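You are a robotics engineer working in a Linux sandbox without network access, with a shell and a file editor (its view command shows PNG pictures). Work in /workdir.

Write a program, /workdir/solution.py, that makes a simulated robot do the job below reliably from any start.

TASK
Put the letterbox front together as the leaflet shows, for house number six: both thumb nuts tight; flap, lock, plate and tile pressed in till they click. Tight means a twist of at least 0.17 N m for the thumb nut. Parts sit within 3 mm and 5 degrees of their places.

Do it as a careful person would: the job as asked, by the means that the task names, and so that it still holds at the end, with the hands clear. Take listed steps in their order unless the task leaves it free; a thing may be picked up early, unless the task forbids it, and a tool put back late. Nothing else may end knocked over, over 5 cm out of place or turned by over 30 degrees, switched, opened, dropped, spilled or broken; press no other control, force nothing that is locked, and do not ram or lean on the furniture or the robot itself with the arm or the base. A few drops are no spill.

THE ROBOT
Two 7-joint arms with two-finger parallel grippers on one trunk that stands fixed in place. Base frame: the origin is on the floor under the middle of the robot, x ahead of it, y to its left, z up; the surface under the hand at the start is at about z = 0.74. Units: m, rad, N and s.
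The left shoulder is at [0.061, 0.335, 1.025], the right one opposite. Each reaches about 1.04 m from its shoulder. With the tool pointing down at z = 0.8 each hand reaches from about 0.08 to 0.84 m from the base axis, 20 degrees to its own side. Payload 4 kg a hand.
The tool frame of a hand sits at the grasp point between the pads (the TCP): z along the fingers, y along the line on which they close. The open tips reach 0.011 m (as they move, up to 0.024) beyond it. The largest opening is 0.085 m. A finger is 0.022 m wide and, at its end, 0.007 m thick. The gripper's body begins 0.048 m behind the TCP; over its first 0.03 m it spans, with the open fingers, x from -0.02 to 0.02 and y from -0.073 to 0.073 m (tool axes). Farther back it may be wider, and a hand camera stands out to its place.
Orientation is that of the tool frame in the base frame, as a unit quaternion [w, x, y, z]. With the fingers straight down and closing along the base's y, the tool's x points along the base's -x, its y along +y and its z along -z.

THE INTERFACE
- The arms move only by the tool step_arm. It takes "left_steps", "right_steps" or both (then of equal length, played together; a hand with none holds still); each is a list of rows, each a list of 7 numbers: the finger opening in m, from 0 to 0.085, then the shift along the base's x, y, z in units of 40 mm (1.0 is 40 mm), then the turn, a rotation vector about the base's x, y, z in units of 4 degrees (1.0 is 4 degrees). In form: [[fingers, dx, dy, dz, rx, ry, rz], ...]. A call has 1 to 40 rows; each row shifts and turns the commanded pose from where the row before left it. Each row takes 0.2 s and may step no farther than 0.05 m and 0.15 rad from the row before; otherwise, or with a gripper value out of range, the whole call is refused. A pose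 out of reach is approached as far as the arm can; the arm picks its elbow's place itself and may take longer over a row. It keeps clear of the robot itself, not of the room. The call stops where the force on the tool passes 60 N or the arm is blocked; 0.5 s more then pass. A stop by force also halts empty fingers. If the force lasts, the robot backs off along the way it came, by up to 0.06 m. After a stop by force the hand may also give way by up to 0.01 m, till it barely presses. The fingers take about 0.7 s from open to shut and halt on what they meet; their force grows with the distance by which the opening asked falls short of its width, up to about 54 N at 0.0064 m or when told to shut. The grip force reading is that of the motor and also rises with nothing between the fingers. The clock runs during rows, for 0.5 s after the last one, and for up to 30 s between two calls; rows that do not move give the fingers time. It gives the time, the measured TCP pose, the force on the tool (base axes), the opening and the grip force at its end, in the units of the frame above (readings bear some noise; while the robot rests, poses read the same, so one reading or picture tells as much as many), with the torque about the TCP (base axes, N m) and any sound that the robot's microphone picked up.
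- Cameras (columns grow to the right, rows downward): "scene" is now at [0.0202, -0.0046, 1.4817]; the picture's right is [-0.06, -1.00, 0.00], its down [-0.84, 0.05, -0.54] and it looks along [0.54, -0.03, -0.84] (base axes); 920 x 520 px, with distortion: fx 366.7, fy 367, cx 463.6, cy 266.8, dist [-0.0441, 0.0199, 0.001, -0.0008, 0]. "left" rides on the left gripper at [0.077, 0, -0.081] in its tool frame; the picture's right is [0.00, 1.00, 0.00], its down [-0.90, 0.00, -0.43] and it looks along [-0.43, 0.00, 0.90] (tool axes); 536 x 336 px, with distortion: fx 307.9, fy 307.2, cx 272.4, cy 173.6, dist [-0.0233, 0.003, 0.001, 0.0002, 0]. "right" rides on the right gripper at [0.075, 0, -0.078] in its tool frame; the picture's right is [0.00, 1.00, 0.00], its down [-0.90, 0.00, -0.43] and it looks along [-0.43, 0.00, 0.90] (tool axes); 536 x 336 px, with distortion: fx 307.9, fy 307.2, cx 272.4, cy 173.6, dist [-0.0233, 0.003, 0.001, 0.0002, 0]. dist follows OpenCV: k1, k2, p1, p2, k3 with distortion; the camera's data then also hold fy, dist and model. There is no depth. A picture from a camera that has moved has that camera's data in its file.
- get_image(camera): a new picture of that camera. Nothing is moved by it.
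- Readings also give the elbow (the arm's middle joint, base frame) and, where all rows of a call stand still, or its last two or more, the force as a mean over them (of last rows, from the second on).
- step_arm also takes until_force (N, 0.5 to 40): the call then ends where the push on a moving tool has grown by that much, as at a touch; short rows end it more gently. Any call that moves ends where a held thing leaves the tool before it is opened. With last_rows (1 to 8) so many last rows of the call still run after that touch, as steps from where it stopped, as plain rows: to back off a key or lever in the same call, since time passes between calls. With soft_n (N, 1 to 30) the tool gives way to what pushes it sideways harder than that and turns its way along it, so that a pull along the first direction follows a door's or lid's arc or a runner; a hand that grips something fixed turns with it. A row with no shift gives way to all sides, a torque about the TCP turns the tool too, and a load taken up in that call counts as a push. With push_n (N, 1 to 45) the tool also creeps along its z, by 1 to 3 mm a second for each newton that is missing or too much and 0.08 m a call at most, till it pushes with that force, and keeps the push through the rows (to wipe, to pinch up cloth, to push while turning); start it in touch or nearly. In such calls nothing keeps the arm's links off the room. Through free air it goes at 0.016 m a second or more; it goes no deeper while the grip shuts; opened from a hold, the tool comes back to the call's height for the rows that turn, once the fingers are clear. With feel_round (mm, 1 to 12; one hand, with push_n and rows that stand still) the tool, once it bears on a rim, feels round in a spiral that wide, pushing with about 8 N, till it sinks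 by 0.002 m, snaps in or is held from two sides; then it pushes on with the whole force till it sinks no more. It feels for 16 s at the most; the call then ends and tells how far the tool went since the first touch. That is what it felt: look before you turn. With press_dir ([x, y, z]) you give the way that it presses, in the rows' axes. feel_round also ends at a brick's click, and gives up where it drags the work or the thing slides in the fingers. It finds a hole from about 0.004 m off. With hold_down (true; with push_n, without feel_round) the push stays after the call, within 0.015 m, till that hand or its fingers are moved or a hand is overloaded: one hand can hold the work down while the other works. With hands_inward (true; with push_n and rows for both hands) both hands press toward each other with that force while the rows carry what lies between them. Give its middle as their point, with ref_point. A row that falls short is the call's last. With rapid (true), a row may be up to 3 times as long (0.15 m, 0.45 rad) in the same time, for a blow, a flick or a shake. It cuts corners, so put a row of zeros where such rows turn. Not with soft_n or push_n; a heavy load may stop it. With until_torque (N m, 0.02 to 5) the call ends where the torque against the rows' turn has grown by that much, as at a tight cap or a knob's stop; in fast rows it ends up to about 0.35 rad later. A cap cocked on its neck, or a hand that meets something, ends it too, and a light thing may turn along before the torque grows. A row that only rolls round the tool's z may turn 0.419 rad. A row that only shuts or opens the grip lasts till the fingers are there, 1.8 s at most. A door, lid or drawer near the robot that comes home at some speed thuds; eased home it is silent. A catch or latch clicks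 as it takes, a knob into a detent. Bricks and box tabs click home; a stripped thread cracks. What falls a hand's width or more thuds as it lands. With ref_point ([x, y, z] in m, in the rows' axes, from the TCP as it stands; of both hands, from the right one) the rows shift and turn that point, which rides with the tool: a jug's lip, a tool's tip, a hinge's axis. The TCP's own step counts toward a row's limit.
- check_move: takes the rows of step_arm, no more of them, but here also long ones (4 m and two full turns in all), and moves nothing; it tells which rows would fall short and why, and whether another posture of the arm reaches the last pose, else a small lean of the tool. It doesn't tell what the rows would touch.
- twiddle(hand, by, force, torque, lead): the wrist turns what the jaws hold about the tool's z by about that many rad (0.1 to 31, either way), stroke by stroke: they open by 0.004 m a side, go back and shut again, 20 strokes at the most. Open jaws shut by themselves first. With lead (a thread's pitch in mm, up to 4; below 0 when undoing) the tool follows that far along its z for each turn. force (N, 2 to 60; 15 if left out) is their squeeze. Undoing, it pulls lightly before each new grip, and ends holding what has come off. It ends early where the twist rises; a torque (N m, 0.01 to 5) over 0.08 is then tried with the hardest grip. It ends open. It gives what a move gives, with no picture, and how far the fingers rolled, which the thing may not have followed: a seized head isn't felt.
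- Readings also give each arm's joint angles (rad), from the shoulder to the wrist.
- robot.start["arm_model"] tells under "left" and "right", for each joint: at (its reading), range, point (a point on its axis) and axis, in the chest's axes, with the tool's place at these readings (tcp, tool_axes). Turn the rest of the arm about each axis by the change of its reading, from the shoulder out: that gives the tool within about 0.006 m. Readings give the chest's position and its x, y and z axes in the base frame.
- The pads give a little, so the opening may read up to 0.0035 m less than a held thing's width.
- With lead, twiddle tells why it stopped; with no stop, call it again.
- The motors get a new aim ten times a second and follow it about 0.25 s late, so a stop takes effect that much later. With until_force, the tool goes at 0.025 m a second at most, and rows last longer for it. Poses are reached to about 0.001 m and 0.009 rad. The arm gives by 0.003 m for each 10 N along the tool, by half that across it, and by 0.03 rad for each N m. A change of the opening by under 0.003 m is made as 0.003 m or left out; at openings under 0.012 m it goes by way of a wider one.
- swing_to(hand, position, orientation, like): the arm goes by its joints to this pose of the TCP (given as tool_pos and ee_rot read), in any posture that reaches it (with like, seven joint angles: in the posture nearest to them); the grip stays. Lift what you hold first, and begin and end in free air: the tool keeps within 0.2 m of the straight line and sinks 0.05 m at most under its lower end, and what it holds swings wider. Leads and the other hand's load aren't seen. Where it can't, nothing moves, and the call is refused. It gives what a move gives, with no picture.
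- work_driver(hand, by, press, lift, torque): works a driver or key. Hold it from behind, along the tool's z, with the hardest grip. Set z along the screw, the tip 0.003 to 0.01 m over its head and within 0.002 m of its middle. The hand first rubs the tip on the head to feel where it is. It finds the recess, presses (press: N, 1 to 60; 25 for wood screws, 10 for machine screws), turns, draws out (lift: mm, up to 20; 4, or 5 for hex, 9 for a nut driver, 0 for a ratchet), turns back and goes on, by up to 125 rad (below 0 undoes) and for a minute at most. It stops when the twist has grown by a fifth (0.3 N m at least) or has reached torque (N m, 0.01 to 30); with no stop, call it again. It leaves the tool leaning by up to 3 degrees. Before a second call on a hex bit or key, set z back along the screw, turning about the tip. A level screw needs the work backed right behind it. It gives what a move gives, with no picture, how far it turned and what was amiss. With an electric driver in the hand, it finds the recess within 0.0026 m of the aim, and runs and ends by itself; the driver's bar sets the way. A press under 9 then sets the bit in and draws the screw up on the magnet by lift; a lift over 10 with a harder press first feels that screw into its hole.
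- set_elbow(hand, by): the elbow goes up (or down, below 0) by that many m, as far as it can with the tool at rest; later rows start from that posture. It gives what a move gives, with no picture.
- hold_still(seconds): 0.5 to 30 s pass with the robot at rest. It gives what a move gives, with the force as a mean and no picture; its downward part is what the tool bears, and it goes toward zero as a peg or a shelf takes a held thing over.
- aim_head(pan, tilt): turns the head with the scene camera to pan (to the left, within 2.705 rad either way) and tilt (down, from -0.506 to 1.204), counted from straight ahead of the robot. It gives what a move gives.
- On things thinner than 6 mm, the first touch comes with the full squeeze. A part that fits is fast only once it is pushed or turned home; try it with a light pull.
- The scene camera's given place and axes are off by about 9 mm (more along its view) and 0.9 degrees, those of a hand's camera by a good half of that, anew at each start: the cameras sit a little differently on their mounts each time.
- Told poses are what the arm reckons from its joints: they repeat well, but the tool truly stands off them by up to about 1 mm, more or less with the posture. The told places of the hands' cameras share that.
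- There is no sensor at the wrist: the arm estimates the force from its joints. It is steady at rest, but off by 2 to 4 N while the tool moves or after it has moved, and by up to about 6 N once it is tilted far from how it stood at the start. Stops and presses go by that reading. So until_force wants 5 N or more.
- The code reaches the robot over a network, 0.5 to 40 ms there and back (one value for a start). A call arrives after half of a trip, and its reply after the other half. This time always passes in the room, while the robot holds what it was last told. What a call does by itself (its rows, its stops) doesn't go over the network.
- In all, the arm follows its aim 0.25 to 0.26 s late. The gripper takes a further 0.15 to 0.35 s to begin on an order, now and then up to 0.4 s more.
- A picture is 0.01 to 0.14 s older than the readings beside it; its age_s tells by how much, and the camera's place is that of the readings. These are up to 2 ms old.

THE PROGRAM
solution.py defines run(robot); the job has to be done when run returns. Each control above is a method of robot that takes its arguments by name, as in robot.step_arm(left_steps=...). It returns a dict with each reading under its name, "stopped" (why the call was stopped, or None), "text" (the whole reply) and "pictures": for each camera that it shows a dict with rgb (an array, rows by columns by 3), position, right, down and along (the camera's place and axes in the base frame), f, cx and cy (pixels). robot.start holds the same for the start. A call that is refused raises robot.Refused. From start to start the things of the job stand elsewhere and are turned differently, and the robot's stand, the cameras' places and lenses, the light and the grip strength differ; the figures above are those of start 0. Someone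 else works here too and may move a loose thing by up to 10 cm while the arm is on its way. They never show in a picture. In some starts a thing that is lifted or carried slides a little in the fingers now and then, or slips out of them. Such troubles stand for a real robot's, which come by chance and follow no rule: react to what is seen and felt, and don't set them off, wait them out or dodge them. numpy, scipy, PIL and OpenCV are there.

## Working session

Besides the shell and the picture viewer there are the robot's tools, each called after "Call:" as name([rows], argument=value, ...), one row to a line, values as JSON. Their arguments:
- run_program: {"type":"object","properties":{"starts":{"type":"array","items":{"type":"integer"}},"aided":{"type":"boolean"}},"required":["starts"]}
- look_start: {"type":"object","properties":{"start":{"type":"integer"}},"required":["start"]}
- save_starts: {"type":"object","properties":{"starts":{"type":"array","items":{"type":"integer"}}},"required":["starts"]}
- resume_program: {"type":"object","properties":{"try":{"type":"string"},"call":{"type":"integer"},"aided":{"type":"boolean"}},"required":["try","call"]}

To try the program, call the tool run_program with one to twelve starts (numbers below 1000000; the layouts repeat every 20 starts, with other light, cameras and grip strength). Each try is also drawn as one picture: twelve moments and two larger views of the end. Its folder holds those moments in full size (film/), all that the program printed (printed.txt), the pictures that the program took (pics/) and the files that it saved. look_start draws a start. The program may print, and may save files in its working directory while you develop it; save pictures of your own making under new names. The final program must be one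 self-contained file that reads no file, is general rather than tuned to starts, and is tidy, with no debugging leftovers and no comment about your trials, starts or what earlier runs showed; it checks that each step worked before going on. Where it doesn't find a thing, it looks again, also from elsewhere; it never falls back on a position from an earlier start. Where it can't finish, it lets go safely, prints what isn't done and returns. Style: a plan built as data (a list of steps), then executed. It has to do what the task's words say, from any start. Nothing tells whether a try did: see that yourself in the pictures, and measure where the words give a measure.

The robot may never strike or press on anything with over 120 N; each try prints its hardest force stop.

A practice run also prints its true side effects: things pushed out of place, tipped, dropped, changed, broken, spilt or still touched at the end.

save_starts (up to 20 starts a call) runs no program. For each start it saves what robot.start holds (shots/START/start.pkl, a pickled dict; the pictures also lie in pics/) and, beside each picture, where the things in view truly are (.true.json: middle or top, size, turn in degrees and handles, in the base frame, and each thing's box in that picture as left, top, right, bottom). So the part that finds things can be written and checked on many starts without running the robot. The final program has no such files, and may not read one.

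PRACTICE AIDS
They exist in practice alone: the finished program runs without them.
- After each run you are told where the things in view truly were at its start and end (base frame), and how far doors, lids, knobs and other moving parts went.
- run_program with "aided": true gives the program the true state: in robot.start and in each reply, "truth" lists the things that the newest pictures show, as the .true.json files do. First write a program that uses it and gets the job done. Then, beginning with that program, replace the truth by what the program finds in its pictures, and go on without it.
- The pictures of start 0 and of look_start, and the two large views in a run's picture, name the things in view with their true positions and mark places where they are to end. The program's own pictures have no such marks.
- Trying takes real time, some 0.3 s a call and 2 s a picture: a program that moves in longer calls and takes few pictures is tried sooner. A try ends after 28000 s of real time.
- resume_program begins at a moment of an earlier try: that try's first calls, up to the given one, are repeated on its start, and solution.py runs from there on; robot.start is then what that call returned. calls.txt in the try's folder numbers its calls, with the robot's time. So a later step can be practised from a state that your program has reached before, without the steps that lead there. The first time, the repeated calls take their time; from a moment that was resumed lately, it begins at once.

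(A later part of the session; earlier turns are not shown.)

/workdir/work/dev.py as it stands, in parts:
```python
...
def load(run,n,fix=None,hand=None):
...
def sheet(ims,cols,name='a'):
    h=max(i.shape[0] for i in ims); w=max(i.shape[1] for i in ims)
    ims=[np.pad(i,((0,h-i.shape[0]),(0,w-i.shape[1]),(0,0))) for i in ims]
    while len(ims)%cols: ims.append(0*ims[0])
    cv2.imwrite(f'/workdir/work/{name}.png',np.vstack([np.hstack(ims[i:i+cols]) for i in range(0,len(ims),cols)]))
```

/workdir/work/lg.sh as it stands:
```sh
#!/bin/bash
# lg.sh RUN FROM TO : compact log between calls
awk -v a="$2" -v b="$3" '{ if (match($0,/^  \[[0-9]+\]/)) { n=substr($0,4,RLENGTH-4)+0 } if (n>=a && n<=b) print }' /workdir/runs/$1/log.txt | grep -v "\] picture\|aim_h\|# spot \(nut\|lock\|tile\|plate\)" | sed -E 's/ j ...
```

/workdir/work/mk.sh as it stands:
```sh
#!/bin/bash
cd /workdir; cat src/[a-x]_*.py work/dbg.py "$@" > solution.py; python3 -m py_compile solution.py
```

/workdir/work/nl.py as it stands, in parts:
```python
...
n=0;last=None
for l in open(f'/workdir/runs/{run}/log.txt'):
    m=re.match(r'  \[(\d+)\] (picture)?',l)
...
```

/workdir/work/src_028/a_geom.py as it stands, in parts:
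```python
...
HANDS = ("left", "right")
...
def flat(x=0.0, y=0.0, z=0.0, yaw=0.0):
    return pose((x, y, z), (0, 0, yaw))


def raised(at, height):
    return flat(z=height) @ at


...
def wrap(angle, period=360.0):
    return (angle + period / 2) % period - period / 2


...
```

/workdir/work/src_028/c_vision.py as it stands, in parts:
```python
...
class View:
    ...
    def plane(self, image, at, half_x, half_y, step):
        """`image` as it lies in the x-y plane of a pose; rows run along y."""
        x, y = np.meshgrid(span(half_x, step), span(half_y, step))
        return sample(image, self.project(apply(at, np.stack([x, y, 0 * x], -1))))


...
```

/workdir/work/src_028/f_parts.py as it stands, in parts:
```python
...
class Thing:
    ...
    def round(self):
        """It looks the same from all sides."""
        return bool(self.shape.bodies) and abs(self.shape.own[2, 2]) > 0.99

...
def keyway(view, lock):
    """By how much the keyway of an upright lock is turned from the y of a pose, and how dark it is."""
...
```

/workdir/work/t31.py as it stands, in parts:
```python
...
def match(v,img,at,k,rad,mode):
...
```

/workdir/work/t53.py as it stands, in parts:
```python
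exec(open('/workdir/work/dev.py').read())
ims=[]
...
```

Call:
resume_program(try="028_start86", call=12, aided=true)

```text
start 86: the program crashed; ended at 41 s after 0 calls; force stops 0; side effects: none; picture: runs/030_start86/film.png
truly, at the start (base frame, m): letterbox frame middle [0.661, -0.03, 0.757], turned 145.0 degrees; letterbox hatch middle [0.905, 0.142, 0.753], turned -118.0 degrees; face panel middle [0.741, 0.263, 0.756], turned -122.0 degrees; slot flap middle [0.501, 0.092, 0.75], turned 41.0 degrees; thumb nut middle [0.435, -0.044, 0.75], turned -165.0 degrees; thumb nut middle [0.382, -0.129, 0.75], turned -154.0 degrees; lock barrel middle [0.52, -0.131, 0.751], turned -134.0 degrees; mail plate middle [0.54, -0.257, 0.747], turned -32.0 degrees; number tile middle [0.657, -0.297, 0.747], turned 37.0 degrees
truly, at the end (base frame, m): letterbox frame middle [0.727, 0.004, 0.757], turned 146.0 degrees; letterbox hatch middle [0.905, 0.142, 0.753], turned -118.0 degrees; face panel middle [0.741, 0.263, 0.756], turned -122.0 degrees; slot flap middle [0.501, 0.092, 0.75], turned 41.0 degrees; thumb nut middle [0.435, -0.044, 0.75], turned -165.0 degrees; thumb nut middle [0.382, -0.129, 0.75], turned -154.0 degrees; lock barrel middle [0.52, -0.131, 0.751], turned -134.0 degrees; mail plate middle [0.54, -0.257, 0.747], turned -32.0 degrees; number tile middle [0.657, -0.297, 0.747], turned 37.0 degrees
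Traceback (most recent call last):
  File "solution.py", line 2002, in run
    job = Job(robot)
  File "solution.py", line 2057, in _dbg_init
    def _dbg_init(self,robot): _init(self,robot); Link.job=self
                               ~~~~~^^^^^^^^^^^^
  File "solution.py", line 1060, in __init__
    self.arms = [Arm(self.link, name) for name in HANDS]
                 ~~~^^^^^^^^^^^^^^^^^
  File "solution.py", line 648, in __init__
    self.mount = inv(self.tool) @ View(link.robot.start["pictures"][name]).told
                                       ~~~~~~~~~~~~~~~~~~~~~~~~~~~~^^^^^^
KeyError: 'left'
```

```bash
cd /workdir && cat > work/hook_resume.py <<'EOF'

_run0=run
def run(robot):
    for h in HANDS: robot.start["pictures"][h]=robot.get_image(camera=h)["pictures"][h]
    _run0(robot)
EOF
bash work/mk.sh work/hook_resume.py
```

```text
(no output)
```

Call:
resume_program(try="028_start86", call=12, aided=true)

```text
start 86: the program ran to its end; ended at 1136 s after 436 calls; force stops 0; side effects: none; picture: runs/031_start86/film.png
truly, at the start (base frame, m): letterbox frame middle [0.661, -0.03, 0.757], turned 145.0 degrees; letterbox hatch middle [0.905, 0.142, 0.753], turned -118.0 degrees; face panel middle [0.741, 0.263, 0.756], turned -122.0 degrees; slot flap middle [0.501, 0.092, 0.75], turned 41.0 degrees; thumb nut middle [0.435, -0.044, 0.75], turned -165.0 degrees; thumb nut middle [0.382, -0.129, 0.75], turned -154.0 degrees; lock barrel middle [0.52, -0.131, 0.751], turned -134.0 degrees; mail plate middle [0.54, -0.257, 0.747], turned -32.0 degrees; number tile middle [0.657, -0.297, 0.747], turned 37.0 degrees
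truly, at the end (base frame, m): letterbox frame middle [0.622, -0.049, 0.757], turned 144.0 degrees; letterbox hatch middle [0.635, -0.031, 0.779], turned 144.0 degrees; face panel middle [0.641, -0.021, 0.78], turned 144.0 degrees; slot flap middle [0.589, -0.096, 0.777], turned -36.0 degrees; thumb nut middle [0.572, 0.029, 0.794], turned 174.0 degrees; thumb nut middle [0.712, -0.071, 0.794], turned -179.0 degrees; lock barrel middle [0.644, -0.013, 0.781], turned 146.0 degrees; mail plate middle [0.67, -0.051, 0.788], turned 144.0 degrees; number tile middle [0.604, 0.006, 0.788], turned 144.0 degrees
[151] FAILED panel the left hand did not get there: out of reach
```

```bash
cd /workdir && bash work/lg.sh 031_start86 138 200 170 | head -90
```

```text
# held panel [-0.2 -0.0 -0.6 0.0 0.3 -0.1] 0.81
# base [727.7 2.9 740.0 -0.0 -0.0 145.9] 1.00
[139] 316.8 l  [743.6 33.3 816.6 0.2 15.9 145.9] F [1.0, 1.4, -1.7] w 55.9 
# held panel [0.0 0.1 0.1 0.0 -0.1 -0.0] 0.79
[141] 317.9 l  [743.7 33.5 814.4 0.2 15.9 145.9] F [0.3, 0.2, -1.1] w 55.9 
[142] 318.8 l  [743.1 33.7 814.5 -0.1 16.4 145.9] F [-0.5, 1.5, -3.5] w 55.9 
[143] 319.8 l  [742.9 33.4 813.8 -0.4 16.1 146.5] F [-1.2, 1.3, -1.9] w 55.9 
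[144] 321.2 l UF [742.7 33.5 807.3 -0.4 16.2 146.5] F [-2.2, 2.5, 0.3] w 55.9 ["stopped in row 4 (left hand): touch
# landed 16.89 [0.3 -0.1 16.9 -0.3 0.1 0.4]
# base [724.1 5.5 740.3 -0.0 0.0 145.9] 0.90
[146] 339.2 l {'push_n': 12, 'feel_round': 3, 'press_dir': [0, 0, -1]} [740.9 36.0 798.1 0.1 16.1 143.1] F [4.6, -6.0, 3.5] w 55.9 ['the left tool went since the first to
# before wiggle 7.69 [-1.2 -0.6 7.7 0.2 0.0 -2.9]
[147] 343.0 l {'push_n': 10, 'press_dir': [0, 0, -1]} [741.1 36.7 798.2 0.1 16.6 143.2] F [0.6, -3.7, 8.2] w 55.9 
# felt 7.84 [-1.1 -1.3 7.8 0.2 0.5 -2.8]
[148] 345.0 l  [741.1 36.7 798.1 -0.1 16.6 143.2] F [-0.8, 1.8, -0.7] w 64.5 
[149] 346.3 l  [739.6 42.6 833.3 -0.1 15.8 142.9] F [-0.3, 1.5, -1.7] w 64.5 
# chose left 3.54 [(-10, 699, 72)]
[151] 348.6 l  [736.9 33.5 918.9 -2.5 12.8 146.1] F [-0.3, 1.8, -1.0] w 85.3 
# FAILED panel the left hand did not get there: out of reach 
[152] 349.3 l  [736.9 33.6 918.8 -2.5 12.8 146.1] F [-0.3, 1.8, -1.0] w 85.3 
[153] 354.8 l  [299.4 479.9 1080.0 0.0 0.0 -90.2] F [0.2, 0.4, -0.6] w 85.3 
[154] 355.8 swing l  [300.2 480.4 1079.9 0.0 0.0 -90.2] F [0.2, 1.1, 0.3] w 85.3 
# spot frame [739.0 -9.0 740.0 0.0 0.0 -35.0] 0.81
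# chose left 4.25 [(-37, 700, 75)]
[158] 365.7 l  [707.8 -11.5 931.3 -7.5 9.3 115.7] F [-1.7, 2.1, -1.2] w 85.3 
# frame [726.7 3.8 739.9 0.0 0.0 144.2] 0.86
[160] 371.9 l  [299.8 479.6 1080.2 0.1 0.2 -89.8] F [-0.5, 0.0, -2.1] w 85.3 
[161] 372.7 swing l  [299.8 479.6 1080.1 0.1 0.2 -89.8] F [-0.5, 0.1, -2.1] w 85.3 
# chose left 4.14 [(-38, 699, 74)]
[165] 383.1 l  [705.0 -10.7 930.0 -7.6 9.1 114.8] F [-0.5, 1.7, -1.3] w 85.3 
# frame [727.0 3.9 739.9 0.0 0.0 144.2] 0.85
# reseat [2.2 -1.4 1.0 0.8 0.2 -0.4] 0.84
# panel in frame [1.6 -35.1 35.0 0.0 0.0 -0.3]
# chose left 20.91 [(-8, 660, 51), (-4, 632, 46), (0, 607, 42), (0, 607, 42)]
[168] 387.4 l  [709.6 -8.6 831.1 -0.1 15.2 143.8] F [-0.2, 1.2, 0.1] w 26.7 
# sight frame [727.0 3.9 740.1 -0.0 -0.0 144.2] 0.95 8
[170] 388.5 l  [711.0 -8.7 825.0 0.2 14.8 144.4] F [-0.9, 1.2, 0.1] w 26.7 
[171] 390.8 l UF [709.7 -9.2 802.3 -0.1 15.2 144.3] F [0.5, 0.8, -0.3] w 26.7 
[172] 391.7 l  [709.9 -8.3 802.3 -0.1 15.2 144.3] F [-1.2, 1.1, -0.2] w 26.7 
[173] 392.7 l  [709.9 -8.3 802.2 -0.1 15.2 144.3] F [-1.2, 1.1, -0.1] w 26.7 
[174] 393.6 l  [709.9 -9.0 802.4 -0.3 14.5 144.3] F [1.2, 2.3, -1.8] w 26.7 
[175] 394.9 l  [710.3 -8.5 802.6 -0.3 14.5 144.2] F [-0.4, 3.7, -0.3] w 12.7 
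[176] 397.9 l  [620.3 -58.6 803.2 -0.2 15.4 144.7] F [5.2, 6.6, -0.9] w 12.7 
[177] 398.8 l UF [620.2 -58.7 803.2 -0.2 15.3 144.7] F [4.3, 6.8, 0.3] w 12.7 
[178] 400.2 l  [620.2 -58.7 803.3 -0.2 15.4 144.7] F [0.4, 2.4, -1.4] w 26.5 
[179] 401.7 l  [621.1 -59.0 848.1 0.2 15.7 144.6] F [-1.7, 0.2, -2.6] w 26.5 
[180] 407.4 l  [298.3 479.6 1079.8 -0.1 -0.2 -90.2] F [-0.5, -0.6, -0.7] w 26.5 
[181] 408.3 swing l  [300.1 479.7 1080.5 -0.1 -0.2 -90.2] F [0.6, 1.2, -1.8] w 26.5 
# chose right 2.32 [(-60, 689, 84)]
[183] 413.4 r  [659.4 -71.8 930.3 -0.0 0.1 144.2] F [-1.7, -1.0, 0.1] w 85.3 
# frame [638.0 -47.2 740.0 0.0 -0.0 144.7] 0.87
# chose right 2.52 [(114, 692, 85)]
[186] 420.1 r  [629.6 -0.3 926.1 0.1 -0.1 -35.3] F [-1.5, -2.1, 0.7] w 85.3 
# base [638.1 -47.0 740.1 -0.0 0.0 144.7] 0.98
# confirm panel [1.5 0.7 0.1 0.0 0.0 -0.0] 0.92 2.30 0.21 0.90
# chose right 4.84 [(-61, 633, 62), (-61, 624, 60), (-62, 615, 59), (-62, 615, 59)]
[189] 427.6 r  [627.7 -62.1 827.3 -0.1 -0.1 144.7] F [0.6, 0.2, 1.8] w 26.5 
# sight frame [638.0 -47.1 740.0 -0.0 -0.0 144.7] 1.00 8
[191] 428.6 r  [626.7 -64.2 821.8 0.0 -0.1 144.7] F [-1.2, 0.6, 0.4] w 26.5 
[192] 431.0 r UF [626.4 -63.3 801.7 -0.2 0.0 144.6] F [-2.1, -0.3, 4.5] w 26.5 
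[193] 431.9 r  [626.4 -63.1 801.8 -0.1 0.2 144.7] F [-2.2, -0.9, 5.1] w 26.5 
[194] 432.9 r  [626.6 -63.1 801.8 -0.1 0.2 144.7] F [-2.6, -1.3, 6.4] w 26.5 
[195] 433.8 r  [626.9 -63.0 801.7 -0.1 -0.1 144.7] F [-2.7, -1.0, 7.0] w 26.5 
[196] 435.1 r  [627.0 -63.3 800.4 -0.1 0.1 144.8] F [-2.9, -0.4, 6.7] w 12.7 
[197] 436.5 r  [610.2 -64.8 800.5 -0.2 0.4 144.5] F [7.2, -0.1, 1.4] w 12.7 
[198] 437.4 r UF [610.2 -64.8 800.5 -0.1 0.3 144.6] F [7.5, -1.0, 3.7] w 12.7 
[199] 439.0 r  [610.0 -65.0 800.3 -0.1 0.3 144.6] F [0.6, -1.1, 0.0] w 26.5 
[200] 440.5 r  [609.4 -65.1 842.6 0.1 -0.1 144.6] F [-1.2, 1.0, -1.7] w 26.5 
# chose right 1.70 [(-60, 679, 82)]
```

```bash
cd /workdir && cat work/hook_cfg.py work/hook_drop.py
```

```text
SEED=11
PD=0.5
LATE=0.25
DROP={s.name for s in PLAN}


# ---- dev only: let parts fall on the way
_play=Arm.play
_rng=None; _plan={}
def _hook_play(self,rows,**options):
    global _rng
    job=Link.job
    if _rng is None: _rng=np.random.default_rng(int(np.asarray(job.link.robot.start['pictures']['scene']['rgb'],float).sum())+SEED)
    if self.load and self.opening==0 and not options and job.step.name in DROP and len(rows)>2:
        p=_plan.setdefault(job.step.name,[_rng.choice([1,2,-1],p=[.7*PD,.3*PD,1-PD]),0])
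        if p[1]==p[0]:
            p[1]+=1
            k=int(_rng.integers(max(1,int(len(rows)*LATE)),len(rows)))
            w=self.width/1000+0.012
            _play(self,rows[:k][:-37 or None] if k>37 else [])
            _play(self,rows[:k][-37:]+[[w]+r[1:] for r in (rows[k:]+[self.row()]*3)[:3]])
            self.aim=None
            note('HOOK drop',job.step.name,k,len(rows),self.tool@self.load.at)
            return 'the held thing left the tool (hook)'
        p[1]+=1
    return _play(self,rows,**options)
Arm.play=_hook_play
```

```bash
cd /workdir && cat > work/hook_cfg.py <<'EOF'
SEED=12
PD=0.5
LATE=0.25
DROP={'left nut','right nut','lock','plate','tile'}
EOF
bash work/mk.sh work/hook_cfg.py work/hook_drop.py; cp -r src work/src_031
```

```text
(no output)
```

Call:
run_program(starts=[90,91,92,93,94,95,96,104], aided=true)

```text
start 90: the program ran to its end; ended at 1270 s after 561 calls; force stops 0; side effects: none; picture: runs/032_start90/film.png
truly, at the start (base frame, m): letterbox frame middle [0.485, -0.031, 0.757], turned -94.0 degrees; letterbox hatch middle [0.589, 0.249, 0.753], turned -68.0 degrees; face panel middle [0.439, 0.277, 0.756], turned -91.0 degrees; slot flap middle [0.323, -0.045, 0.75], turned -94.0 degrees; thumb nut middle [0.499, -0.296, 0.75], turned 3.0 degrees; thumb nut middle [0.416, -0.299, 0.75], turned -105.0 degrees; lock barrel middle [0.355, -0.28, 0.751], turned -114.0 degrees; mail plate middle [0.661, 0.018, 0.747], turned -144.0 degrees; number tile middle [0.433, -0.243, 0.747], turned 170.0 degrees; panel rest middle [0.439, 0.277, 0.746], turned -91.0 degrees; letterbox leaflet middle [0.816, 0.053, 0.873], turned -88.0 degrees; boxwood sprig middle [0.521, 0.45, 0.815], turned -90.0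 degrees; boxwood sprig middle [0.601, 0.45, 0.815], turned -90.0 degrees
truly, at the end (base frame, m): letterbox frame middle [0.485, -0.032, 0.757], turned -94.0 degrees; letterbox hatch middle [0.462, -0.031, 0.779], turned -94.0 degrees; face panel middle [0.451, -0.03, 0.78], turned -94.0 degrees; slot flap middle [0.542, -0.036, 0.777], turned -94.0 degrees; thumb nut middle [0.456, 0.055, 0.794], turned 26.0 degrees; thumb nut middle [0.444, -0.116, 0.794], turned -94.0 degrees; lock barrel middle [0.442, -0.033, 0.781], turned -94.0 degrees; mail plate middle [0.462, 0.01, 0.788], turned -94.0 degrees; number tile middle [0.448, -0.076, 0.788], turned -94.0 degrees; boxwood sprig middle [0.521, 0.45, 0.815], turned -90.0 degrees; boxwood sprig middle [0.521, 0.53, 0.815], turned -90.0 degrees; pot lid middle [0.395, 0.49, 0.762], turned -90.0 degrees; brass pot middle [0.395, 0.64, 0.771], turned -90.0 degrees; boxwood sprig middle [0.601, 0.45, 0.815], turned -90.0 degrees; boxwood sprig middle [0.601, 0.53, 0.815], turned -90.0 degrees; sprig block middle [0.56, 0.49, 0.76], turned -90.0 degrees
[139] FAILED left nut the right hand did not get there: the held thing left the tool (hook) 
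[250] FAILED lock the right hand did not get there: the held thing left the tool (hook) 
[301] FAILED lock the right hand did not get clear: stopped in row 3 (right hand): the held thin
[410] FAILED plate the left hand did not get there: the held thing left the tool (hook) 
[506] FAILED tile the right hand did not get there: the held thing left the tool (hook)

start 91: the program ran to its end; ended at 1098 s after 453 calls; force stops 0; side effects: none; picture: runs/032_start91/film.png
truly, at the start (base frame, m): letterbox frame middle [0.417, 0.102, 0.757], turned -1.0 degrees; letterbox hatch middle [0.485, 0.366, 0.753], turned 78.0 degrees; face panel middle [0.327, 0.359, 0.756], turned -79.0 degrees; slot flap middle [0.235, 0.132, 0.75], turned -86.0 degrees; thumb nut middle [0.35, -0.106, 0.75], turned 70.0 degrees; thumb nut middle [0.363, -0.182, 0.75], turned -77.0 degrees; lock barrel middle [0.252, -0.184, 0.751], turned -46.0 degrees; mail plate middle [0.423, -0.055, 0.747], turned 26.0 degrees; number tile middle [0.532, -0.159, 0.747], turned -169.0 degrees; letterbox leaflet middle [0.73, -0.004, 0.873], turned -86.0 degrees; boxwood sprig middle [0.501, 0.55, 0.815], turned -90.0 degrees; panel rest middle [0.327, 0.359, 0.746], turned -79.0 degrees; boxwood sprig middle [0.421, 0.55, 0.815], turned -90.0 degrees; boxwood sprig middle [0.501, 0.63, 0.815], turned -90.0 degrees; boxwood sprig middle [0.421, 0.63, 0.815], turned -90.0 degrees; sprig block middle [0.46, 0.59, 0.76], turned -90.0 degrees
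truly, at the end (base frame, m): letterbox frame middle [0.418, 0.103, 0.757], turned -1.0 degrees; letterbox hatch middle [0.417, 0.081, 0.779], turned -1.0 degrees; face panel middle [0.417, 0.069, 0.78], turned -1.0 degrees; slot flap middle [0.418, 0.161, 0.777], turned -1.0 degrees; thumb nut middle [0.503, 0.068, 0.794], turned 58.0 degrees; thumb nut middle [0.331, 0.07, 0.794], turned 147.0 degrees; lock barrel middle [0.42, 0.061, 0.781], turned -1.0 degrees; mail plate middle [0.376, 0.077, 0.788], turned -1.0 degrees; number tile middle [0.463, 0.068, 0.788], turned 0.0 degrees; boxwood sprig middle [0.421, 0.55, 0.815], turned -90.0 degrees; boxwood sprig middle [0.421, 0.63, 0.815], turned -90.0 degrees; boxwood sprig middle [0.501, 0.55, 0.815], turned -90.0 degrees; pot lid middle [0.295, 0.59, 0.762], turned -90.0 degrees; boxwood sprig middle [0.501, 0.63, 0.815], turned -90.0 degrees; panel rest middle [0.327, 0.359, 0.746], turned -79.0 degrees; sprig block middle [0.46, 0.59, 0.76], turned -90.0 degrees
[141] FAILED left nut the right hand did not get there: the held thing left the tool (hook) 
[374] FAILED plate the right hand did not get there: the held thing left the tool (hook)

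start 92: the program ran to its end; ended at 1406 s after 637 calls; force stops 0; side effects: none; picture: runs/032_start92/film.png
truly, at the start (base frame, m): letterbox frame middle [0.534, 0.043, 0.757], turned -174.0 degrees; letterbox hatch middle [0.593, 0.334, 0.753], turned -93.0 degrees; face panel middle [0.412, 0.352, 0.756], turned -123.0 degrees; slot flap middle [0.333, 0.098, 0.75], turned 80.0 degrees; thumb nut middle [0.456, -0.133, 0.75], turned -63.0 degrees; thumb nut middle [0.454, -0.213, 0.75], turned -100.0 degrees; lock barrel middle [0.647, -0.125, 0.751], turned 180.0 degrees; mail plate middle [0.568, -0.098, 0.747], turned -175.0 degrees; number tile middle [0.605, -0.212, 0.747], turned -131.0 degrees; panel rest middle [0.412, 0.352, 0.746], turned -123.0 degrees; boxwood sprig middle [0.521, 0.55, 0.815], turned -90.0 degrees; boxwood sprig middle [0.601, 0.55, 0.815], turned -90.0 degrees; boxwood sprig middle [0.521, 0.63, 0.815], turned -90.0 degrees; sprig block middle [0.56, 0.59, 0.76], turned -90.0 degrees; boxwood sprig middle [0.601, 0.63, 0.815], turned -90.0 degrees; letterbox leaflet middle [0.832, 0.033, 0.873], turned -89.0 degrees
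truly, at the end (base frame, m): letterbox frame middle [0.526, 0.039, 0.757], turned -174.0 degrees; letterbox hatch middle [0.524, 0.06, 0.779], turned -175.0 degrees; face panel middle [0.522, 0.072, 0.78], turned -175.0 degrees; slot flap middle [0.532, -0.019, 0.777], turned -175.0 degrees; thumb nut middle [0.437, 0.064, 0.794], turned -173.0 degrees; thumb nut middle [0.609, 0.081, 0.794], turned 108.0 degrees; lock barrel middle [0.519, 0.08, 0.781], turned -175.0 degrees; mail plate middle [0.564, 0.068, 0.788], turned -175.0 degrees; number tile middle [0.476, 0.068, 0.788], turned -175.0 degrees; boxwood sprig middle [0.521, 0.55, 0.815], turned -90.0 degrees; boxwood sprig middle [0.521, 0.63, 0.815], turned -90.0 degrees; pot lid middle [0.395, 0.59, 0.762], turned -90.0 degrees; panel rest middle [0.412, 0.352, 0.746], turned -123.0 degrees; boxwood sprig middle [0.601, 0.55, 0.815], turned -90.0 degrees; boxwood sprig middle [0.601, 0.63, 0.815], turned -90.0 degrees; brass pot middle [0.395, 0.74, 0.771], turned -90.0 degrees
[40] FAILED flap the fingers did not close on the flap 
[170] FAILED left nut the right hand did not get there: the held thing left the tool (hook) 
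[235] FAILED left nut the nut does not go in 
[292] FAILED left nut the left hand did not get there: stopped in row 14 (left hand): the held t
[364] FAILED right nut the right hand did not get there: the held thing left the tool (hook) 
[529] FAILED plate the right hand did not get there: the held thing left the tool (hook)

start 93: the program ran to its end; ended at 1350 s after 611 calls; force stops 0; side effects: none; picture: runs/032_start93/film.png
truly, at the start (base frame, m): letterbox frame middle [0.45, 0.042, 0.757], turned -91.0 degrees; letterbox hatch middle [0.489, 0.309, 0.753], turned -99.0 degrees; face panel middle [0.282, 0.335, 0.756], turned -84.0 degrees; slot flap middle [0.289, 0.094, 0.75], turned -106.0 degrees; thumb nut middle [0.287, -0.085, 0.75], turned 94.0 degrees; thumb nut middle [0.291, -0.18, 0.75], turned -50.0 degrees; lock barrel middle [0.461, -0.152, 0.751], turned 73.0 degrees; mail plate middle [0.357, -0.209, 0.747], turned 6.0 degrees; number tile middle [0.474, -0.209, 0.747], turned -106.0 degrees; letterbox leaflet middle [0.689, 0.162, 0.873], turned -87.0 degrees; panel rest middle [0.282, 0.335, 0.746], turned -84.0 degrees; boxwood sprig middle [0.501, 0.55, 0.815], turned -90.0 degrees; boxwood sprig middle [0.421, 0.55, 0.815], turned -90.0 degrees
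truly, at the end (base frame, m): letterbox frame middle [0.45, 0.043, 0.757], turned -91.0 degrees; letterbox hatch middle [0.428, 0.043, 0.779], turned -91.0 degrees; face panel middle [0.416, 0.044, 0.78], turned -92.0 degrees; slot flap middle [0.508, 0.041, 0.777], turned -91.0 degrees; thumb nut middle [0.418, 0.129, 0.794], turned 75.0 degrees; thumb nut middle [0.414, -0.043, 0.794], turned -41.0 degrees; lock barrel middle [0.408, 0.04, 0.781], turned 74.0 degrees; mail plate middle [0.425, 0.085, 0.788], turned -92.0 degrees; number tile middle [0.415, -0.002, 0.788], turned -91.0 degrees; boxwood sprig middle [0.421, 0.55, 0.815], turned -90.0 degrees; boxwood sprig middle [0.421, 0.63, 0.815], turned -90.0 degrees; boxwood sprig middle [0.501, 0.55, 0.815], turned -90.0 degrees; pot lid middle [0.295, 0.59, 0.762], turned -90.0 degrees; boxwood sprig middle [0.501, 0.63, 0.815], turned -90.0 degrees; panel rest middle [0.282, 0.335, 0.746], turned -84.0 degrees; sprig block middle [0.46, 0.59, 0.76], turned -90.0 degrees
[194] FAILED right nut the left hand did not get there: the held thing left the tool (hook) 
[370] FAILED lock the lock does not turn into line 
The lock is fast, but it does not look right.
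[465] FAILED plate the right hand did not get there: the held thing left the tool (hook) 
[559] FAILED tile the right hand did not get there: the held thing left the tool (hook)

start 94: the program ran to its end; ended at 2195 s after 1123 calls; force stops 0; side effects: none; picture: runs/032_start94/film.png
truly, at the start (base frame, m): letterbox frame middle [0.517, -0.041, 0.757], turned -88.0 degrees; letterbox hatch middle [0.576, 0.281, 0.753], turned -109.0 degrees; face panel middle [0.426, 0.252, 0.756], turned -87.0 degrees; slot flap middle [0.373, -0.071, 0.75], turned -82.0 degrees; thumb nut middle [0.344, -0.254, 0.75], turned -85.0 degrees; thumb nut middle [0.414, -0.286, 0.75], turned -82.0 degrees; lock barrel middle [0.463, -0.262, 0.751], turned -57.0 degrees; mail plate middle [0.646, -0.075, 0.747], turned 87.0 degrees; number tile middle [0.722, -0.301, 0.747], turned -103.0 degrees; panel rest middle [0.426, 0.252, 0.746], turned -87.0 degrees; boxwood sprig middle [0.521, 0.45, 0.815], turned -90.0 degrees; letterbox leaflet middle [0.789, -0.023, 0.873], turned -90.0 degrees; boxwood sprig middle [0.601, 0.45, 0.815], turned -90.0 degrees
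truly, at the end (base frame, m): letterbox frame middle [0.519, -0.049, 0.757], turned -84.0 degrees; letterbox hatch middle [0.497, -0.051, 0.779], turned -84.0 degrees; face panel middle [0.485, -0.053, 0.78], turned -84.0 degrees; slot flap middle [0.577, -0.043, 0.777], turned -84.0 degrees; thumb nut middle [0.493, -0.138, 0.794], turned 151.0 degrees; thumb nut middle [0.477, 0.033, 0.794], turned 4.0 degrees; lock barrel middle [0.477, -0.056, 0.781], turned -84.0 degrees; mail plate middle [0.489, -0.011, 0.788], turned -84.0 degrees; number tile middle [0.489, -0.099, 0.788], turned -84.0 degrees; boxwood sprig middle [0.521, 0.45, 0.815], turned -90.0 degrees; boxwood sprig middle [0.521, 0.53, 0.815], turned -90.0 degrees; pot lid middle [0.395, 0.49, 0.762], turned -90.0 degrees; brass pot middle [0.395, 0.64, 0.771], turned -90.0 degrees; boxwood sprig middle [0.601, 0.45, 0.815], turned -90.0 degrees; boxwood sprig middle [0.601, 0.53, 0.815], turned -90.0 degrees; sprig block middle [0.56, 0.49, 0.76], turned -90.0 degrees
[45] FAILED flap the right hand did not get clear: stopped in row 3 (right hand): the held thin
[186] FAILED left nut the right hand did not get there: the held thing left the tool (hook) 
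[272] FAILED left nut no nut is to be seen 
[351] FAILED left nut no nut is to be seen 
[447] FAILED left nut the fingers met something over the nut 
[480] FAILED left nut the nut is not where it was 
[534] FAILED left nut the fingers did not close on the nut 
[659] FAILED left nut the nut does not go in 
[694] FAILED left nut the right hand did not get there: stopped in row 9 (right hand): the held 
[807] FAILED right nut the right hand did not get there: the held thing left the tool (hook) 
[838] FAILED right nut the right hand did not get there: stopped in row 14 (right hand): the hel
[904] FAILED right nut the nut is not where it was 
[1043] FAILED plate the right hand did not get there: the held thing left the tool (hook)

start 95: the program ran to its end; ended at 1583 s after 720 calls; force stops 0; side effects: none; picture: runs/032_start95/film.png
truly, at the start (base frame, m): letterbox frame middle [0.382, 0.027, 0.757], turned -92.0 degrees; letterbox hatch middle [0.469, 0.326, 0.753], turned 83.0 degrees; face panel middle [0.333, 0.282, 0.756], turned -96.0 degrees; slot flap middle [0.235, 0.118, 0.75], turned -101.0 degrees; thumb nut middle [0.266, -0.149, 0.75], turned -114.0 degrees; thumb nut middle [0.407, -0.277, 0.75], turned -103.0 degrees; lock barrel middle [0.46, -0.153, 0.751], turned 59.0 degrees; mail plate middle [0.523, 0.002, 0.747], turned -93.0 degrees; number tile middle [0.54, -0.304, 0.747], turned -174.0 degrees; letterbox leaflet middle [0.679, 0.046, 0.873], turned -89.0 degrees; panel rest middle [0.333, 0.282, 0.746], turned -96.0 degrees; boxwood sprig middle [0.421, 0.5, 0.815], turned -90.0 degrees; boxwood sprig middle [0.501, 0.5, 0.815], turned -90.0 degrees
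truly, at the end (base frame, m): letterbox frame middle [0.379, 0.029, 0.757], turned -92.0 degrees; letterbox hatch middle [0.357, 0.03, 0.779], turned -92.0 degrees; face panel middle [0.344, 0.03, 0.78], turned -92.0 degrees; slot flap middle [0.437, 0.027, 0.777], turned -92.0 degrees; thumb nut middle [0.342, -0.056, 0.794], turned -35.0 degrees; thumb nut middle [0.347, 0.116, 0.794], turned -133.0 degrees; lock barrel middle [0.336, 0.027, 0.782], turned 88.0 degrees; mail plate middle [0.354, 0.071, 0.788], turned -92.0 degrees; number tile middle [0.343, -0.016, 0.788], turned -92.0 degrees; boxwood sprig middle [0.421, 0.5, 0.815], turned -90.0 degrees; boxwood sprig middle [0.421, 0.58, 0.815], turned -90.0 degrees; boxwood sprig middle [0.501, 0.5, 0.815], turned -90.0 degrees; boxwood sprig middle [0.501, 0.58, 0.815], turned -90.0 degrees; pot lid middle [0.295, 0.54, 0.762], turned -90.0 degrees; sprig block middle [0.46, 0.54, 0.76], turned -90.0 degrees; brass pot middle [0.295, 0.69, 0.771], turned -90.0 degrees
[43] FAILED flap the fingers did not close on the flap 
[145] FAILED hatch the hatch does not go in 
[266] FAILED left nut the right hand did not get there: the held thing left the tool (hook) 
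[369] FAILED left nut the nut does not go in 
[461] FAILED right nut the left hand did not get there: the held thing left the tool (hook) 
[616] FAILED plate the left hand did not get there: the held thing left the tool (hook)

start 96: the program ran to its end; ended at 1128 s after 487 calls; force stops 0; side effects: none; picture: runs/032_start96/film.png
truly, at the start (base frame, m): letterbox frame middle [0.542, 0.007, 0.757], turned -177.0 degrees; letterbox hatch middle [0.622, 0.263, 0.753], turned 84.0 degrees; face panel middle [0.498, 0.288, 0.756], turned -94.0 degrees; slot flap middle [0.341, 0.048, 0.75], turned 105.0 degrees; thumb nut middle [0.374, -0.138, 0.75], turned -128.0 degrees; thumb nut middle [0.461, -0.15, 0.75], turned -126.0 degrees; lock barrel middle [0.352, -0.235, 0.751], turned -85.0 degrees; mail plate middle [0.564, -0.273, 0.747], turned -160.0 degrees; number tile middle [0.603, -0.177, 0.747], turned -95.0 degrees; panel rest middle [0.498, 0.288, 0.746], turned -94.0 degrees; letterbox leaflet middle [0.837, 0.035, 0.873], turned -97.0 degrees; boxwood sprig middle [0.522, 0.499, 0.815], turned -90.0 degrees
truly, at the end (base frame, m): letterbox frame middle [0.519, 0.01, 0.757], turned -175.0 degrees; letterbox hatch middle [0.517, 0.032, 0.779], turned -175.0 degrees; face panel middle [0.516, 0.044, 0.78], turned -175.0 degrees; slot flap middle [0.524, -0.048, 0.777], turned -175.0 degrees; thumb nut middle [0.43, 0.037, 0.794], turned -142.0 degrees; thumb nut middle [0.602, 0.051, 0.794], turned -144.0 degrees; lock barrel middle [0.512, 0.052, 0.781], turned 5.0 degrees; mail plate middle [0.558, 0.04, 0.788], turned -175.0 degrees; number tile middle [0.47, 0.04, 0.788], turned -175.0 degrees; boxwood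 sprig middle [0.522, 0.499, 0.815], turned -90.0 degrees; boxwood sprig middle [0.522, 0.579, 0.815], turned -90.0 degrees; pot lid middle [0.395, 0.54, 0.762], turned -90.0 degrees; boxwood sprig middle [0.602, 0.5, 0.815], turned -90.0 degrees; brass pot middle [0.395, 0.69, 0.771], turned -90.0 degrees; boxwood sprig middle [0.602, 0.579, 0.815], turned -90.0 degrees; sprig block middle [0.56, 0.54, 0.76], turned -90.0 degrees
[163] FAILED left nut the right hand did not get there: the held thing left the tool (hook) 
[230] FAILED right nut the right hand did not get there: the held thing left the tool (hook) 
[413] FAILED tile the right hand did not get there: the held thing left the tool (hook)

start 104: the program ran to its end; ended at 1092 s after 447 calls; force stops 0; side effects: none; picture: runs/032_start104/film.png
truly, at the start (base frame, m): letterbox frame middle [0.477, 0.067, 0.757], turned -90.0 degrees; letterbox hatch middle [0.671, 0.407, 0.753], turned 14.0 degrees; face panel middle [0.395, 0.349, 0.756], turned -93.0 degrees; slot flap middle [0.326, 0.007, 0.75], turned -89.0 degrees; thumb nut middle [0.408, -0.111, 0.75], turned -101.0 degrees; thumb nut middle [0.536, -0.166, 0.75], turned -6.0 degrees; lock barrel middle [0.359, -0.242, 0.751], turned -135.0 degrees; mail plate middle [0.635, -0.027, 0.747], turned -147.0 degrees; number tile middle [0.538, -0.104, 0.747], turned -15.0 degrees; panel rest middle [0.395, 0.349, 0.746], turned -93.0 degrees; boxwood sprig middle [0.522, 0.549, 0.815], turned -90.0 degrees; boxwood sprig middle [0.602, 0.55, 0.815], turned -90.0 degrees; letterbox leaflet middle [0.814, 0.095, 0.873], turned -93.0 degrees; boxwood sprig middle [0.522, 0.629, 0.815], turned -90.0 degrees; sprig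 block middle [0.56, 0.59, 0.76], turned -90.0 degrees; boxwood sprig middle [0.602, 0.629, 0.815], turned -90.0 degrees
truly, at the end (base frame, m): letterbox frame middle [0.476, 0.066, 0.757], turned -90.0 degrees; letterbox hatch middle [0.454, 0.066, 0.779], turned -90.0 degrees; face panel middle [0.443, 0.066, 0.78], turned -89.0 degrees; slot flap middle [0.534, 0.066, 0.777], turned -90.0 degrees; thumb nut middle [0.443, -0.02, 0.794], turned -93.0 degrees; thumb nut middle [0.441, 0.152, 0.794], turned 4.0 degrees; lock barrel middle [0.434, 0.063, 0.781], turned -90.0 degrees; mail plate middle [0.45, 0.107, 0.788], turned -89.0 degrees; number tile middle [0.443, 0.02, 0.788], turned -89.0 degrees; boxwood sprig middle [0.522, 0.549, 0.815], turned -90.0 degrees; pot lid middle [0.395, 0.59, 0.762], turned -90.0 degrees; boxwood sprig middle [0.522, 0.629, 0.815], turned -90.0 degrees; panel rest middle [0.395, 0.349, 0.746], turned -93.0 degrees; boxwood sprig middle [0.602, 0.55, 0.815], turned -90.0 degrees; boxwood sprig middle [0.602, 0.629, 0.815], turned -90.0 degrees; brass pot middle [0.395, 0.74, 0.771], turned -90.0 degrees
[227] FAILED lock the left hand did not get there: the held thing left the tool (hook) 
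[277] FAILED lock the fingers met something over the lock 
[404] FAILED tile the right hand did not get there: the held thing left the tool (hook)
```

```bash
cd /workdir && bash work/lg.sh 032_start93 275 372 185 | grep -v "# chose\|# base\|swing" | sed -n 1,200p | awk '/STEP lock/{p=1} p' | head -64
```

```text
# STEP lock
[292] 843.0 r  [299.9 -480.5 1079.6 -0.2 0.3 90.0] F [-0.3, 0.0, 0.6] w 85.3 
[297] 851.8 r  [488.2 -178.7 864.7 0.2 -0.1 124.7] F [-0.9, -0.1, 0.9] w 85.3 
# sight lock [461.0 -150.5 740.0 0.0 0.0 65.5] 0.80 24
# direct 14.25 False 0
[299] 856.3 r  [299.7 -480.2 1080.0 -0.2 -0.3 90.4] F [-0.4, -0.7, 0.7] w 85.3 
[302] 865.6 l  [453.3 -164.5 797.8 0.2 -30.2 65.8] F [2.0, 0.2, 0.1] w 36.7 
# sight lock [462.3 -153.3 740.0 0.0 -0.0 66.1] 0.75 8
[304] 866.6 l  [454.5 -168.7 791.5 0.0 -29.8 65.8] F [1.1, 0.2, 0.8] w 36.7 
[305] 868.9 l UF [455.7 -169.0 770.0 -0.0 -29.7 65.8] F [2.5, -0.9, 0.9] w 36.7 
[306] 869.8 l  [455.7 -169.2 770.0 -0.3 -30.4 66.2] F [2.1, -1.1, -1.0] w 36.7 
[307] 870.8 l  [455.5 -169.1 769.9 0.2 -30.2 66.3] F [2.5, -0.8, -1.0] w 36.7 
[308] 872.1 l  [455.4 -169.3 770.1 0.2 -30.2 66.3] F [2.4, -1.0, -0.5] w 23.0 
# gripped lock [463.8 -150.3 740.1 0.0 0.0 66.3] 0.86 offset [3.6 -0.3 -1.2 -0.1 0.3 0.0]
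[310] 873.2 l  [455.6 -169.3 799.7 0.1 -30.1 66.2] F [2.5, 0.1, -2.9] w 23.0 
[311] 878.9 l  [413.0 53.9 865.4 0.0 46.8 58.4] F [1.6, -0.8, -1.3] w 23.0 
[313] 881.0 l  [413.4 54.9 831.4 -0.0 46.9 58.3] F [2.0, -0.7, -0.9] w 23.0 
[315] 882.0 l  [413.9 54.8 829.4 0.0 46.8 58.4] F [2.2, -0.9, -0.9] w 23.0 
[316] 884.2 l UF [415.1 54.5 812.9 0.0 47.0 58.3] F [2.6, -1.7, 1.5] w 23.0 ["stopped in row 8 (left hand): touch
# landed 6.64 [0.2 1.2 6.6 -0.1 0.1 149.9]
[318] 885.4 l  [413.8 54.3 813.0 0.0 47.0 58.3] F [2.3, -1.3, 0.5] w 31.7 
[319] 886.8 l  [414.4 54.4 858.0 -0.1 46.8 58.4] F [1.6, -0.6, -1.1] w 31.7 
[321] 893.5 l  [441.6 42.0 853.7 0.3 0.3 178.7] F [1.1, 0.3, -0.1] w 85.3 
# keyway -19.70 0.41
[324] 897.1 l  [406.5 42.2 843.4 -0.1 -0.2 -170.9] F [1.0, 0.3, -0.8] w 34.9 
[325] 899.6 l UF [406.5 41.7 818.6 -0.1 -0.2 -170.9] F [2.1, -0.9, 2.5] w 34.9 
[326] 900.8 l  [406.3 40.4 819.4 0.2 -0.1 -170.9] F [1.9, -2.2, 3.7] w 23.0 
[327] 902.6 l  [407.2 41.5 818.9 0.1 0.3 -152.0] F [3.9, -3.6, 2.7] w 22.7 
[328] 904.3 l  [407.2 41.6 818.9 0.2 0.2 -152.0] F [3.5, -0.4, -0.1] w 34.9 
[329] 905.6 l  [407.0 43.1 857.2 0.1 0.2 -151.5] F [1.2, -0.9, -1.0] w 34.9 
[331] 908.9 l  [440.9 41.9 855.0 -0.2 -0.2 178.6] F [0.6, -0.4, -0.4] w 85.3 
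# keyway -2.77 0.27
[334] 912.8 l  [406.9 41.0 843.7 -0.2 0.2 175.8] F [2.8, 0.7, -0.8] w 35.3 
[335] 915.3 l UF [406.3 42.0 818.4 0.2 -0.3 175.8] F [1.2, -0.6, 0.5] w 34.9 
[336] 916.4 l  [406.3 41.9 818.6 0.2 -0.3 175.8] F [1.3, -0.5, 0.5] w 23.0 
[337] 917.4 l  [406.4 41.6 818.5 0.0 -0.1 178.8] F [-1.4, -1.4, 0.7] w 23.0 
[338] 918.5 l  [407.3 41.9 818.5 -0.0 0.5 178.8] F [1.1, -1.0, -0.4] w 35.3 
[339] 919.8 l  [406.9 42.7 858.3 -0.0 0.5 178.8] F [2.3, -1.8, -2.3] w 35.3 
[341] 922.5 l  [441.5 40.8 854.5 0.0 -0.1 178.4] F [-1.2, -1.5, 0.5] w 85.3 
# keyway 36.42 0.37
[344] 926.4 l  [406.7 40.8 843.5 -0.0 -0.2 -175.0] F [1.9, -0.2, 0.2] w 34.9 
[345] 928.9 l UF [406.7 41.6 818.3 0.1 0.3 -175.0] F [1.0, -0.8, 1.4] w 34.9 
[346] 930.3 l  [406.7 41.6 818.4 0.1 0.3 -175.1] F [1.0, -0.8, 1.4] w 22.7 
[347] 932.0 l  [407.0 42.1 818.4 -0.1 0.1 148.7] F [2.3, -1.2, 0.0] w 22.7 
[348] 933.1 l  [406.8 41.7 818.5 0.1 -0.3 148.7] F [2.1, -1.1, -0.5] w 34.9 
[349] 934.4 l  [406.6 42.4 858.7 0.1 -0.3 148.7] F [0.6, 0.1, -1.6] w 34.9 
[351] 937.5 l  [441.4 40.6 854.6 -0.1 -0.1 178.6] F [0.2, -0.8, -0.8] w 85.3 
# keyway -41.63 0.39
[354] 941.2 l  [406.8 41.6 844.0 -0.1 0.2 167.1] F [3.1, -1.0, -0.7] w 34.9 
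[355] 943.7 l UF [406.8 41.9 817.9 -0.2 0.2 167.1] F [1.9, -0.6, 0.9] w 34.9 
[356] 945.1 l  [406.8 41.8 818.1 -0.3 0.1 167.1] F [2.0, 1.7, 1.3] w 23.0 
[357] 947.0 l  [406.6 41.0 818.3 0.4 -0.1 -151.5] F [2.7, -0.5, -1.7] w 22.7 
[358] 948.1 l  [406.6 41.0 818.4 0.4 -0.1 -151.5] F [3.1, -0.1, -1.7] w 34.9 
[359] 949.4 l  [407.0 41.5 859.1 0.5 -0.0 -151.5] F [1.2, -0.1, -1.1] w 34.9 
[361] 952.7 l  [441.4 40.4 854.7 -0.1 -0.1 178.5] F [1.2, 0.0, 0.0] w 85.3 
# keyway 4.11 0.33
[364] 956.5 l  [406.4 41.9 843.5 -0.1 -0.2 -177.1] F [3.3, 0.2, -1.2] w 34.9 
[365] 959.1 l UF [406.3 41.9 817.7 -0.1 0.3 -177.4] F [1.8, 0.4, -0.2] w 34.9 
[366] 960.0 l  [406.6 41.8 818.1 -0.1 0.2 -177.2] F [1.8, 0.4, -0.3] w 34.9 
[367] 961.3 l  [406.9 41.6 818.3 0.3 -0.0 -177.2] F [1.2, -0.4, -0.3] w 23.0 
[368] 962.2 l  [406.4 41.2 818.3 -0.3 0.3 179.0] F [3.1, -0.3, -0.3] w 23.0 
[369] 963.4 l  [406.4 41.4 818.3 -0.3 0.3 179.0] F [0.9, 0.3, -0.5] w 35.3 
[370] 964.7 l  [406.0 41.5 859.1 -0.2 -0.0 179.0] F [0.8, -0.7, -1.0] w 35.3 
# FAILED lock the lock does not turn into line 
```

```bash
cd /workdir && bash work/lg.sh 032_start93 370 440 150 | grep "keyway\|confirm\|pushed\|FAILED" ; cat > work/t56.py <<'EOF'
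exec(open('/workdir/work/dev.py').read())
import re
run=sys.argv[1]; ims=[]; n=0
for l in open(f'/workdir/runs/{run}/log.txt'):
    m=re.match(r'\s+\[(\d+)\] picture',l)
    if m: n=int(m[1])
    if l.startswith('# keyway') or l.startswith('# confirm lock'):
        v=load(run,n); st=v.state; seat=st['frame']@st['fitted']['panel'][1]@flat(3,-8,-8.3)
        lock=raised(seat,9 if 'keyway' in l else 0)
        tr=[x for x in v.truth if 'lock' in x['name']]; fr=[x for x in v.truth if 'frame' in x['name']]
        te=wrap(2*(tr[0]['yaw']-fr[0]['yaw']))/2 if tr and fr else None
        print(n,l.strip()[:60],'true',te,tr and tr[0]['centre'],np.round(keyway(v,lock),2))
        face=v.plane(v.tone,lock@flat(z=29),16,16,0.1)[::-1]
        im=np.uint8(np.clip(face[:,:,::-1],0,255)).copy(); cv2.putText(im,f'{n} {te}',(2,14),0,.5,(255,0,0),1); ims.append(im)
sheet(ims,4)
EOF
python3 work/t56.py 032_start93
```

```text
# FAILED lock the lock does not turn into line 
# keyway 2.85 0.38
# keyway -2.85 0.38
# keyway 7.46 0.37
# keyway 7.33 0.35
# keyway -2.82 0.34
322 # keyway -19.70 0.41 true -19.0 [0.405, 0.039, 0.788] [-19.83   0.4 ]
332 # keyway -2.77 0.27 true -4.0 [0.405, 0.04, 0.789] [-3.25  0.27]
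342 # keyway 36.42 0.37 true -1.0 [0.406, 0.041, 0.788] [36.19  0.37]
352 # keyway -41.63 0.39 true -37.0 [0.406, 0.042, 0.788] [-41.68   0.39]
362 # keyway 4.11 0.33 true 3.0 [0.406, 0.041, 0.789] [4.09 0.33]
389 # keyway 2.85 0.38 true -1.0 [0.406, 0.041, 0.789] [2.51 0.38]
399 # keyway -2.85 0.38 true -3.0 [0.406, 0.041, 0.788] [-2.88  0.38]
409 # keyway 7.46 0.37 true 0.0 [0.406, 0.041, 0.788] [9.27 0.36]
419 # keyway 7.33 0.35 true -8.0 [0.406, 0.041, 0.788] [7.64 0.35]
430 # keyway -2.82 0.34 true -15.0 [0.406, 0.041, 0.788] [-3.61  0.34]
446 # confirm lock [0.9 0.1 -0.0 -0.0 0.0 -0.0] 0.79 0.91 14.43  true -15.0 [0.407, 0.041, 0.781] [-14.39   0.39]
449 # confirm lock [0.7 -0.0 0.0 0.0 0.0 0.0] 1.00 0.70 13.86 No true -15.0 [0.407, 0.041, 0.781] [-14.03   0.39]
```

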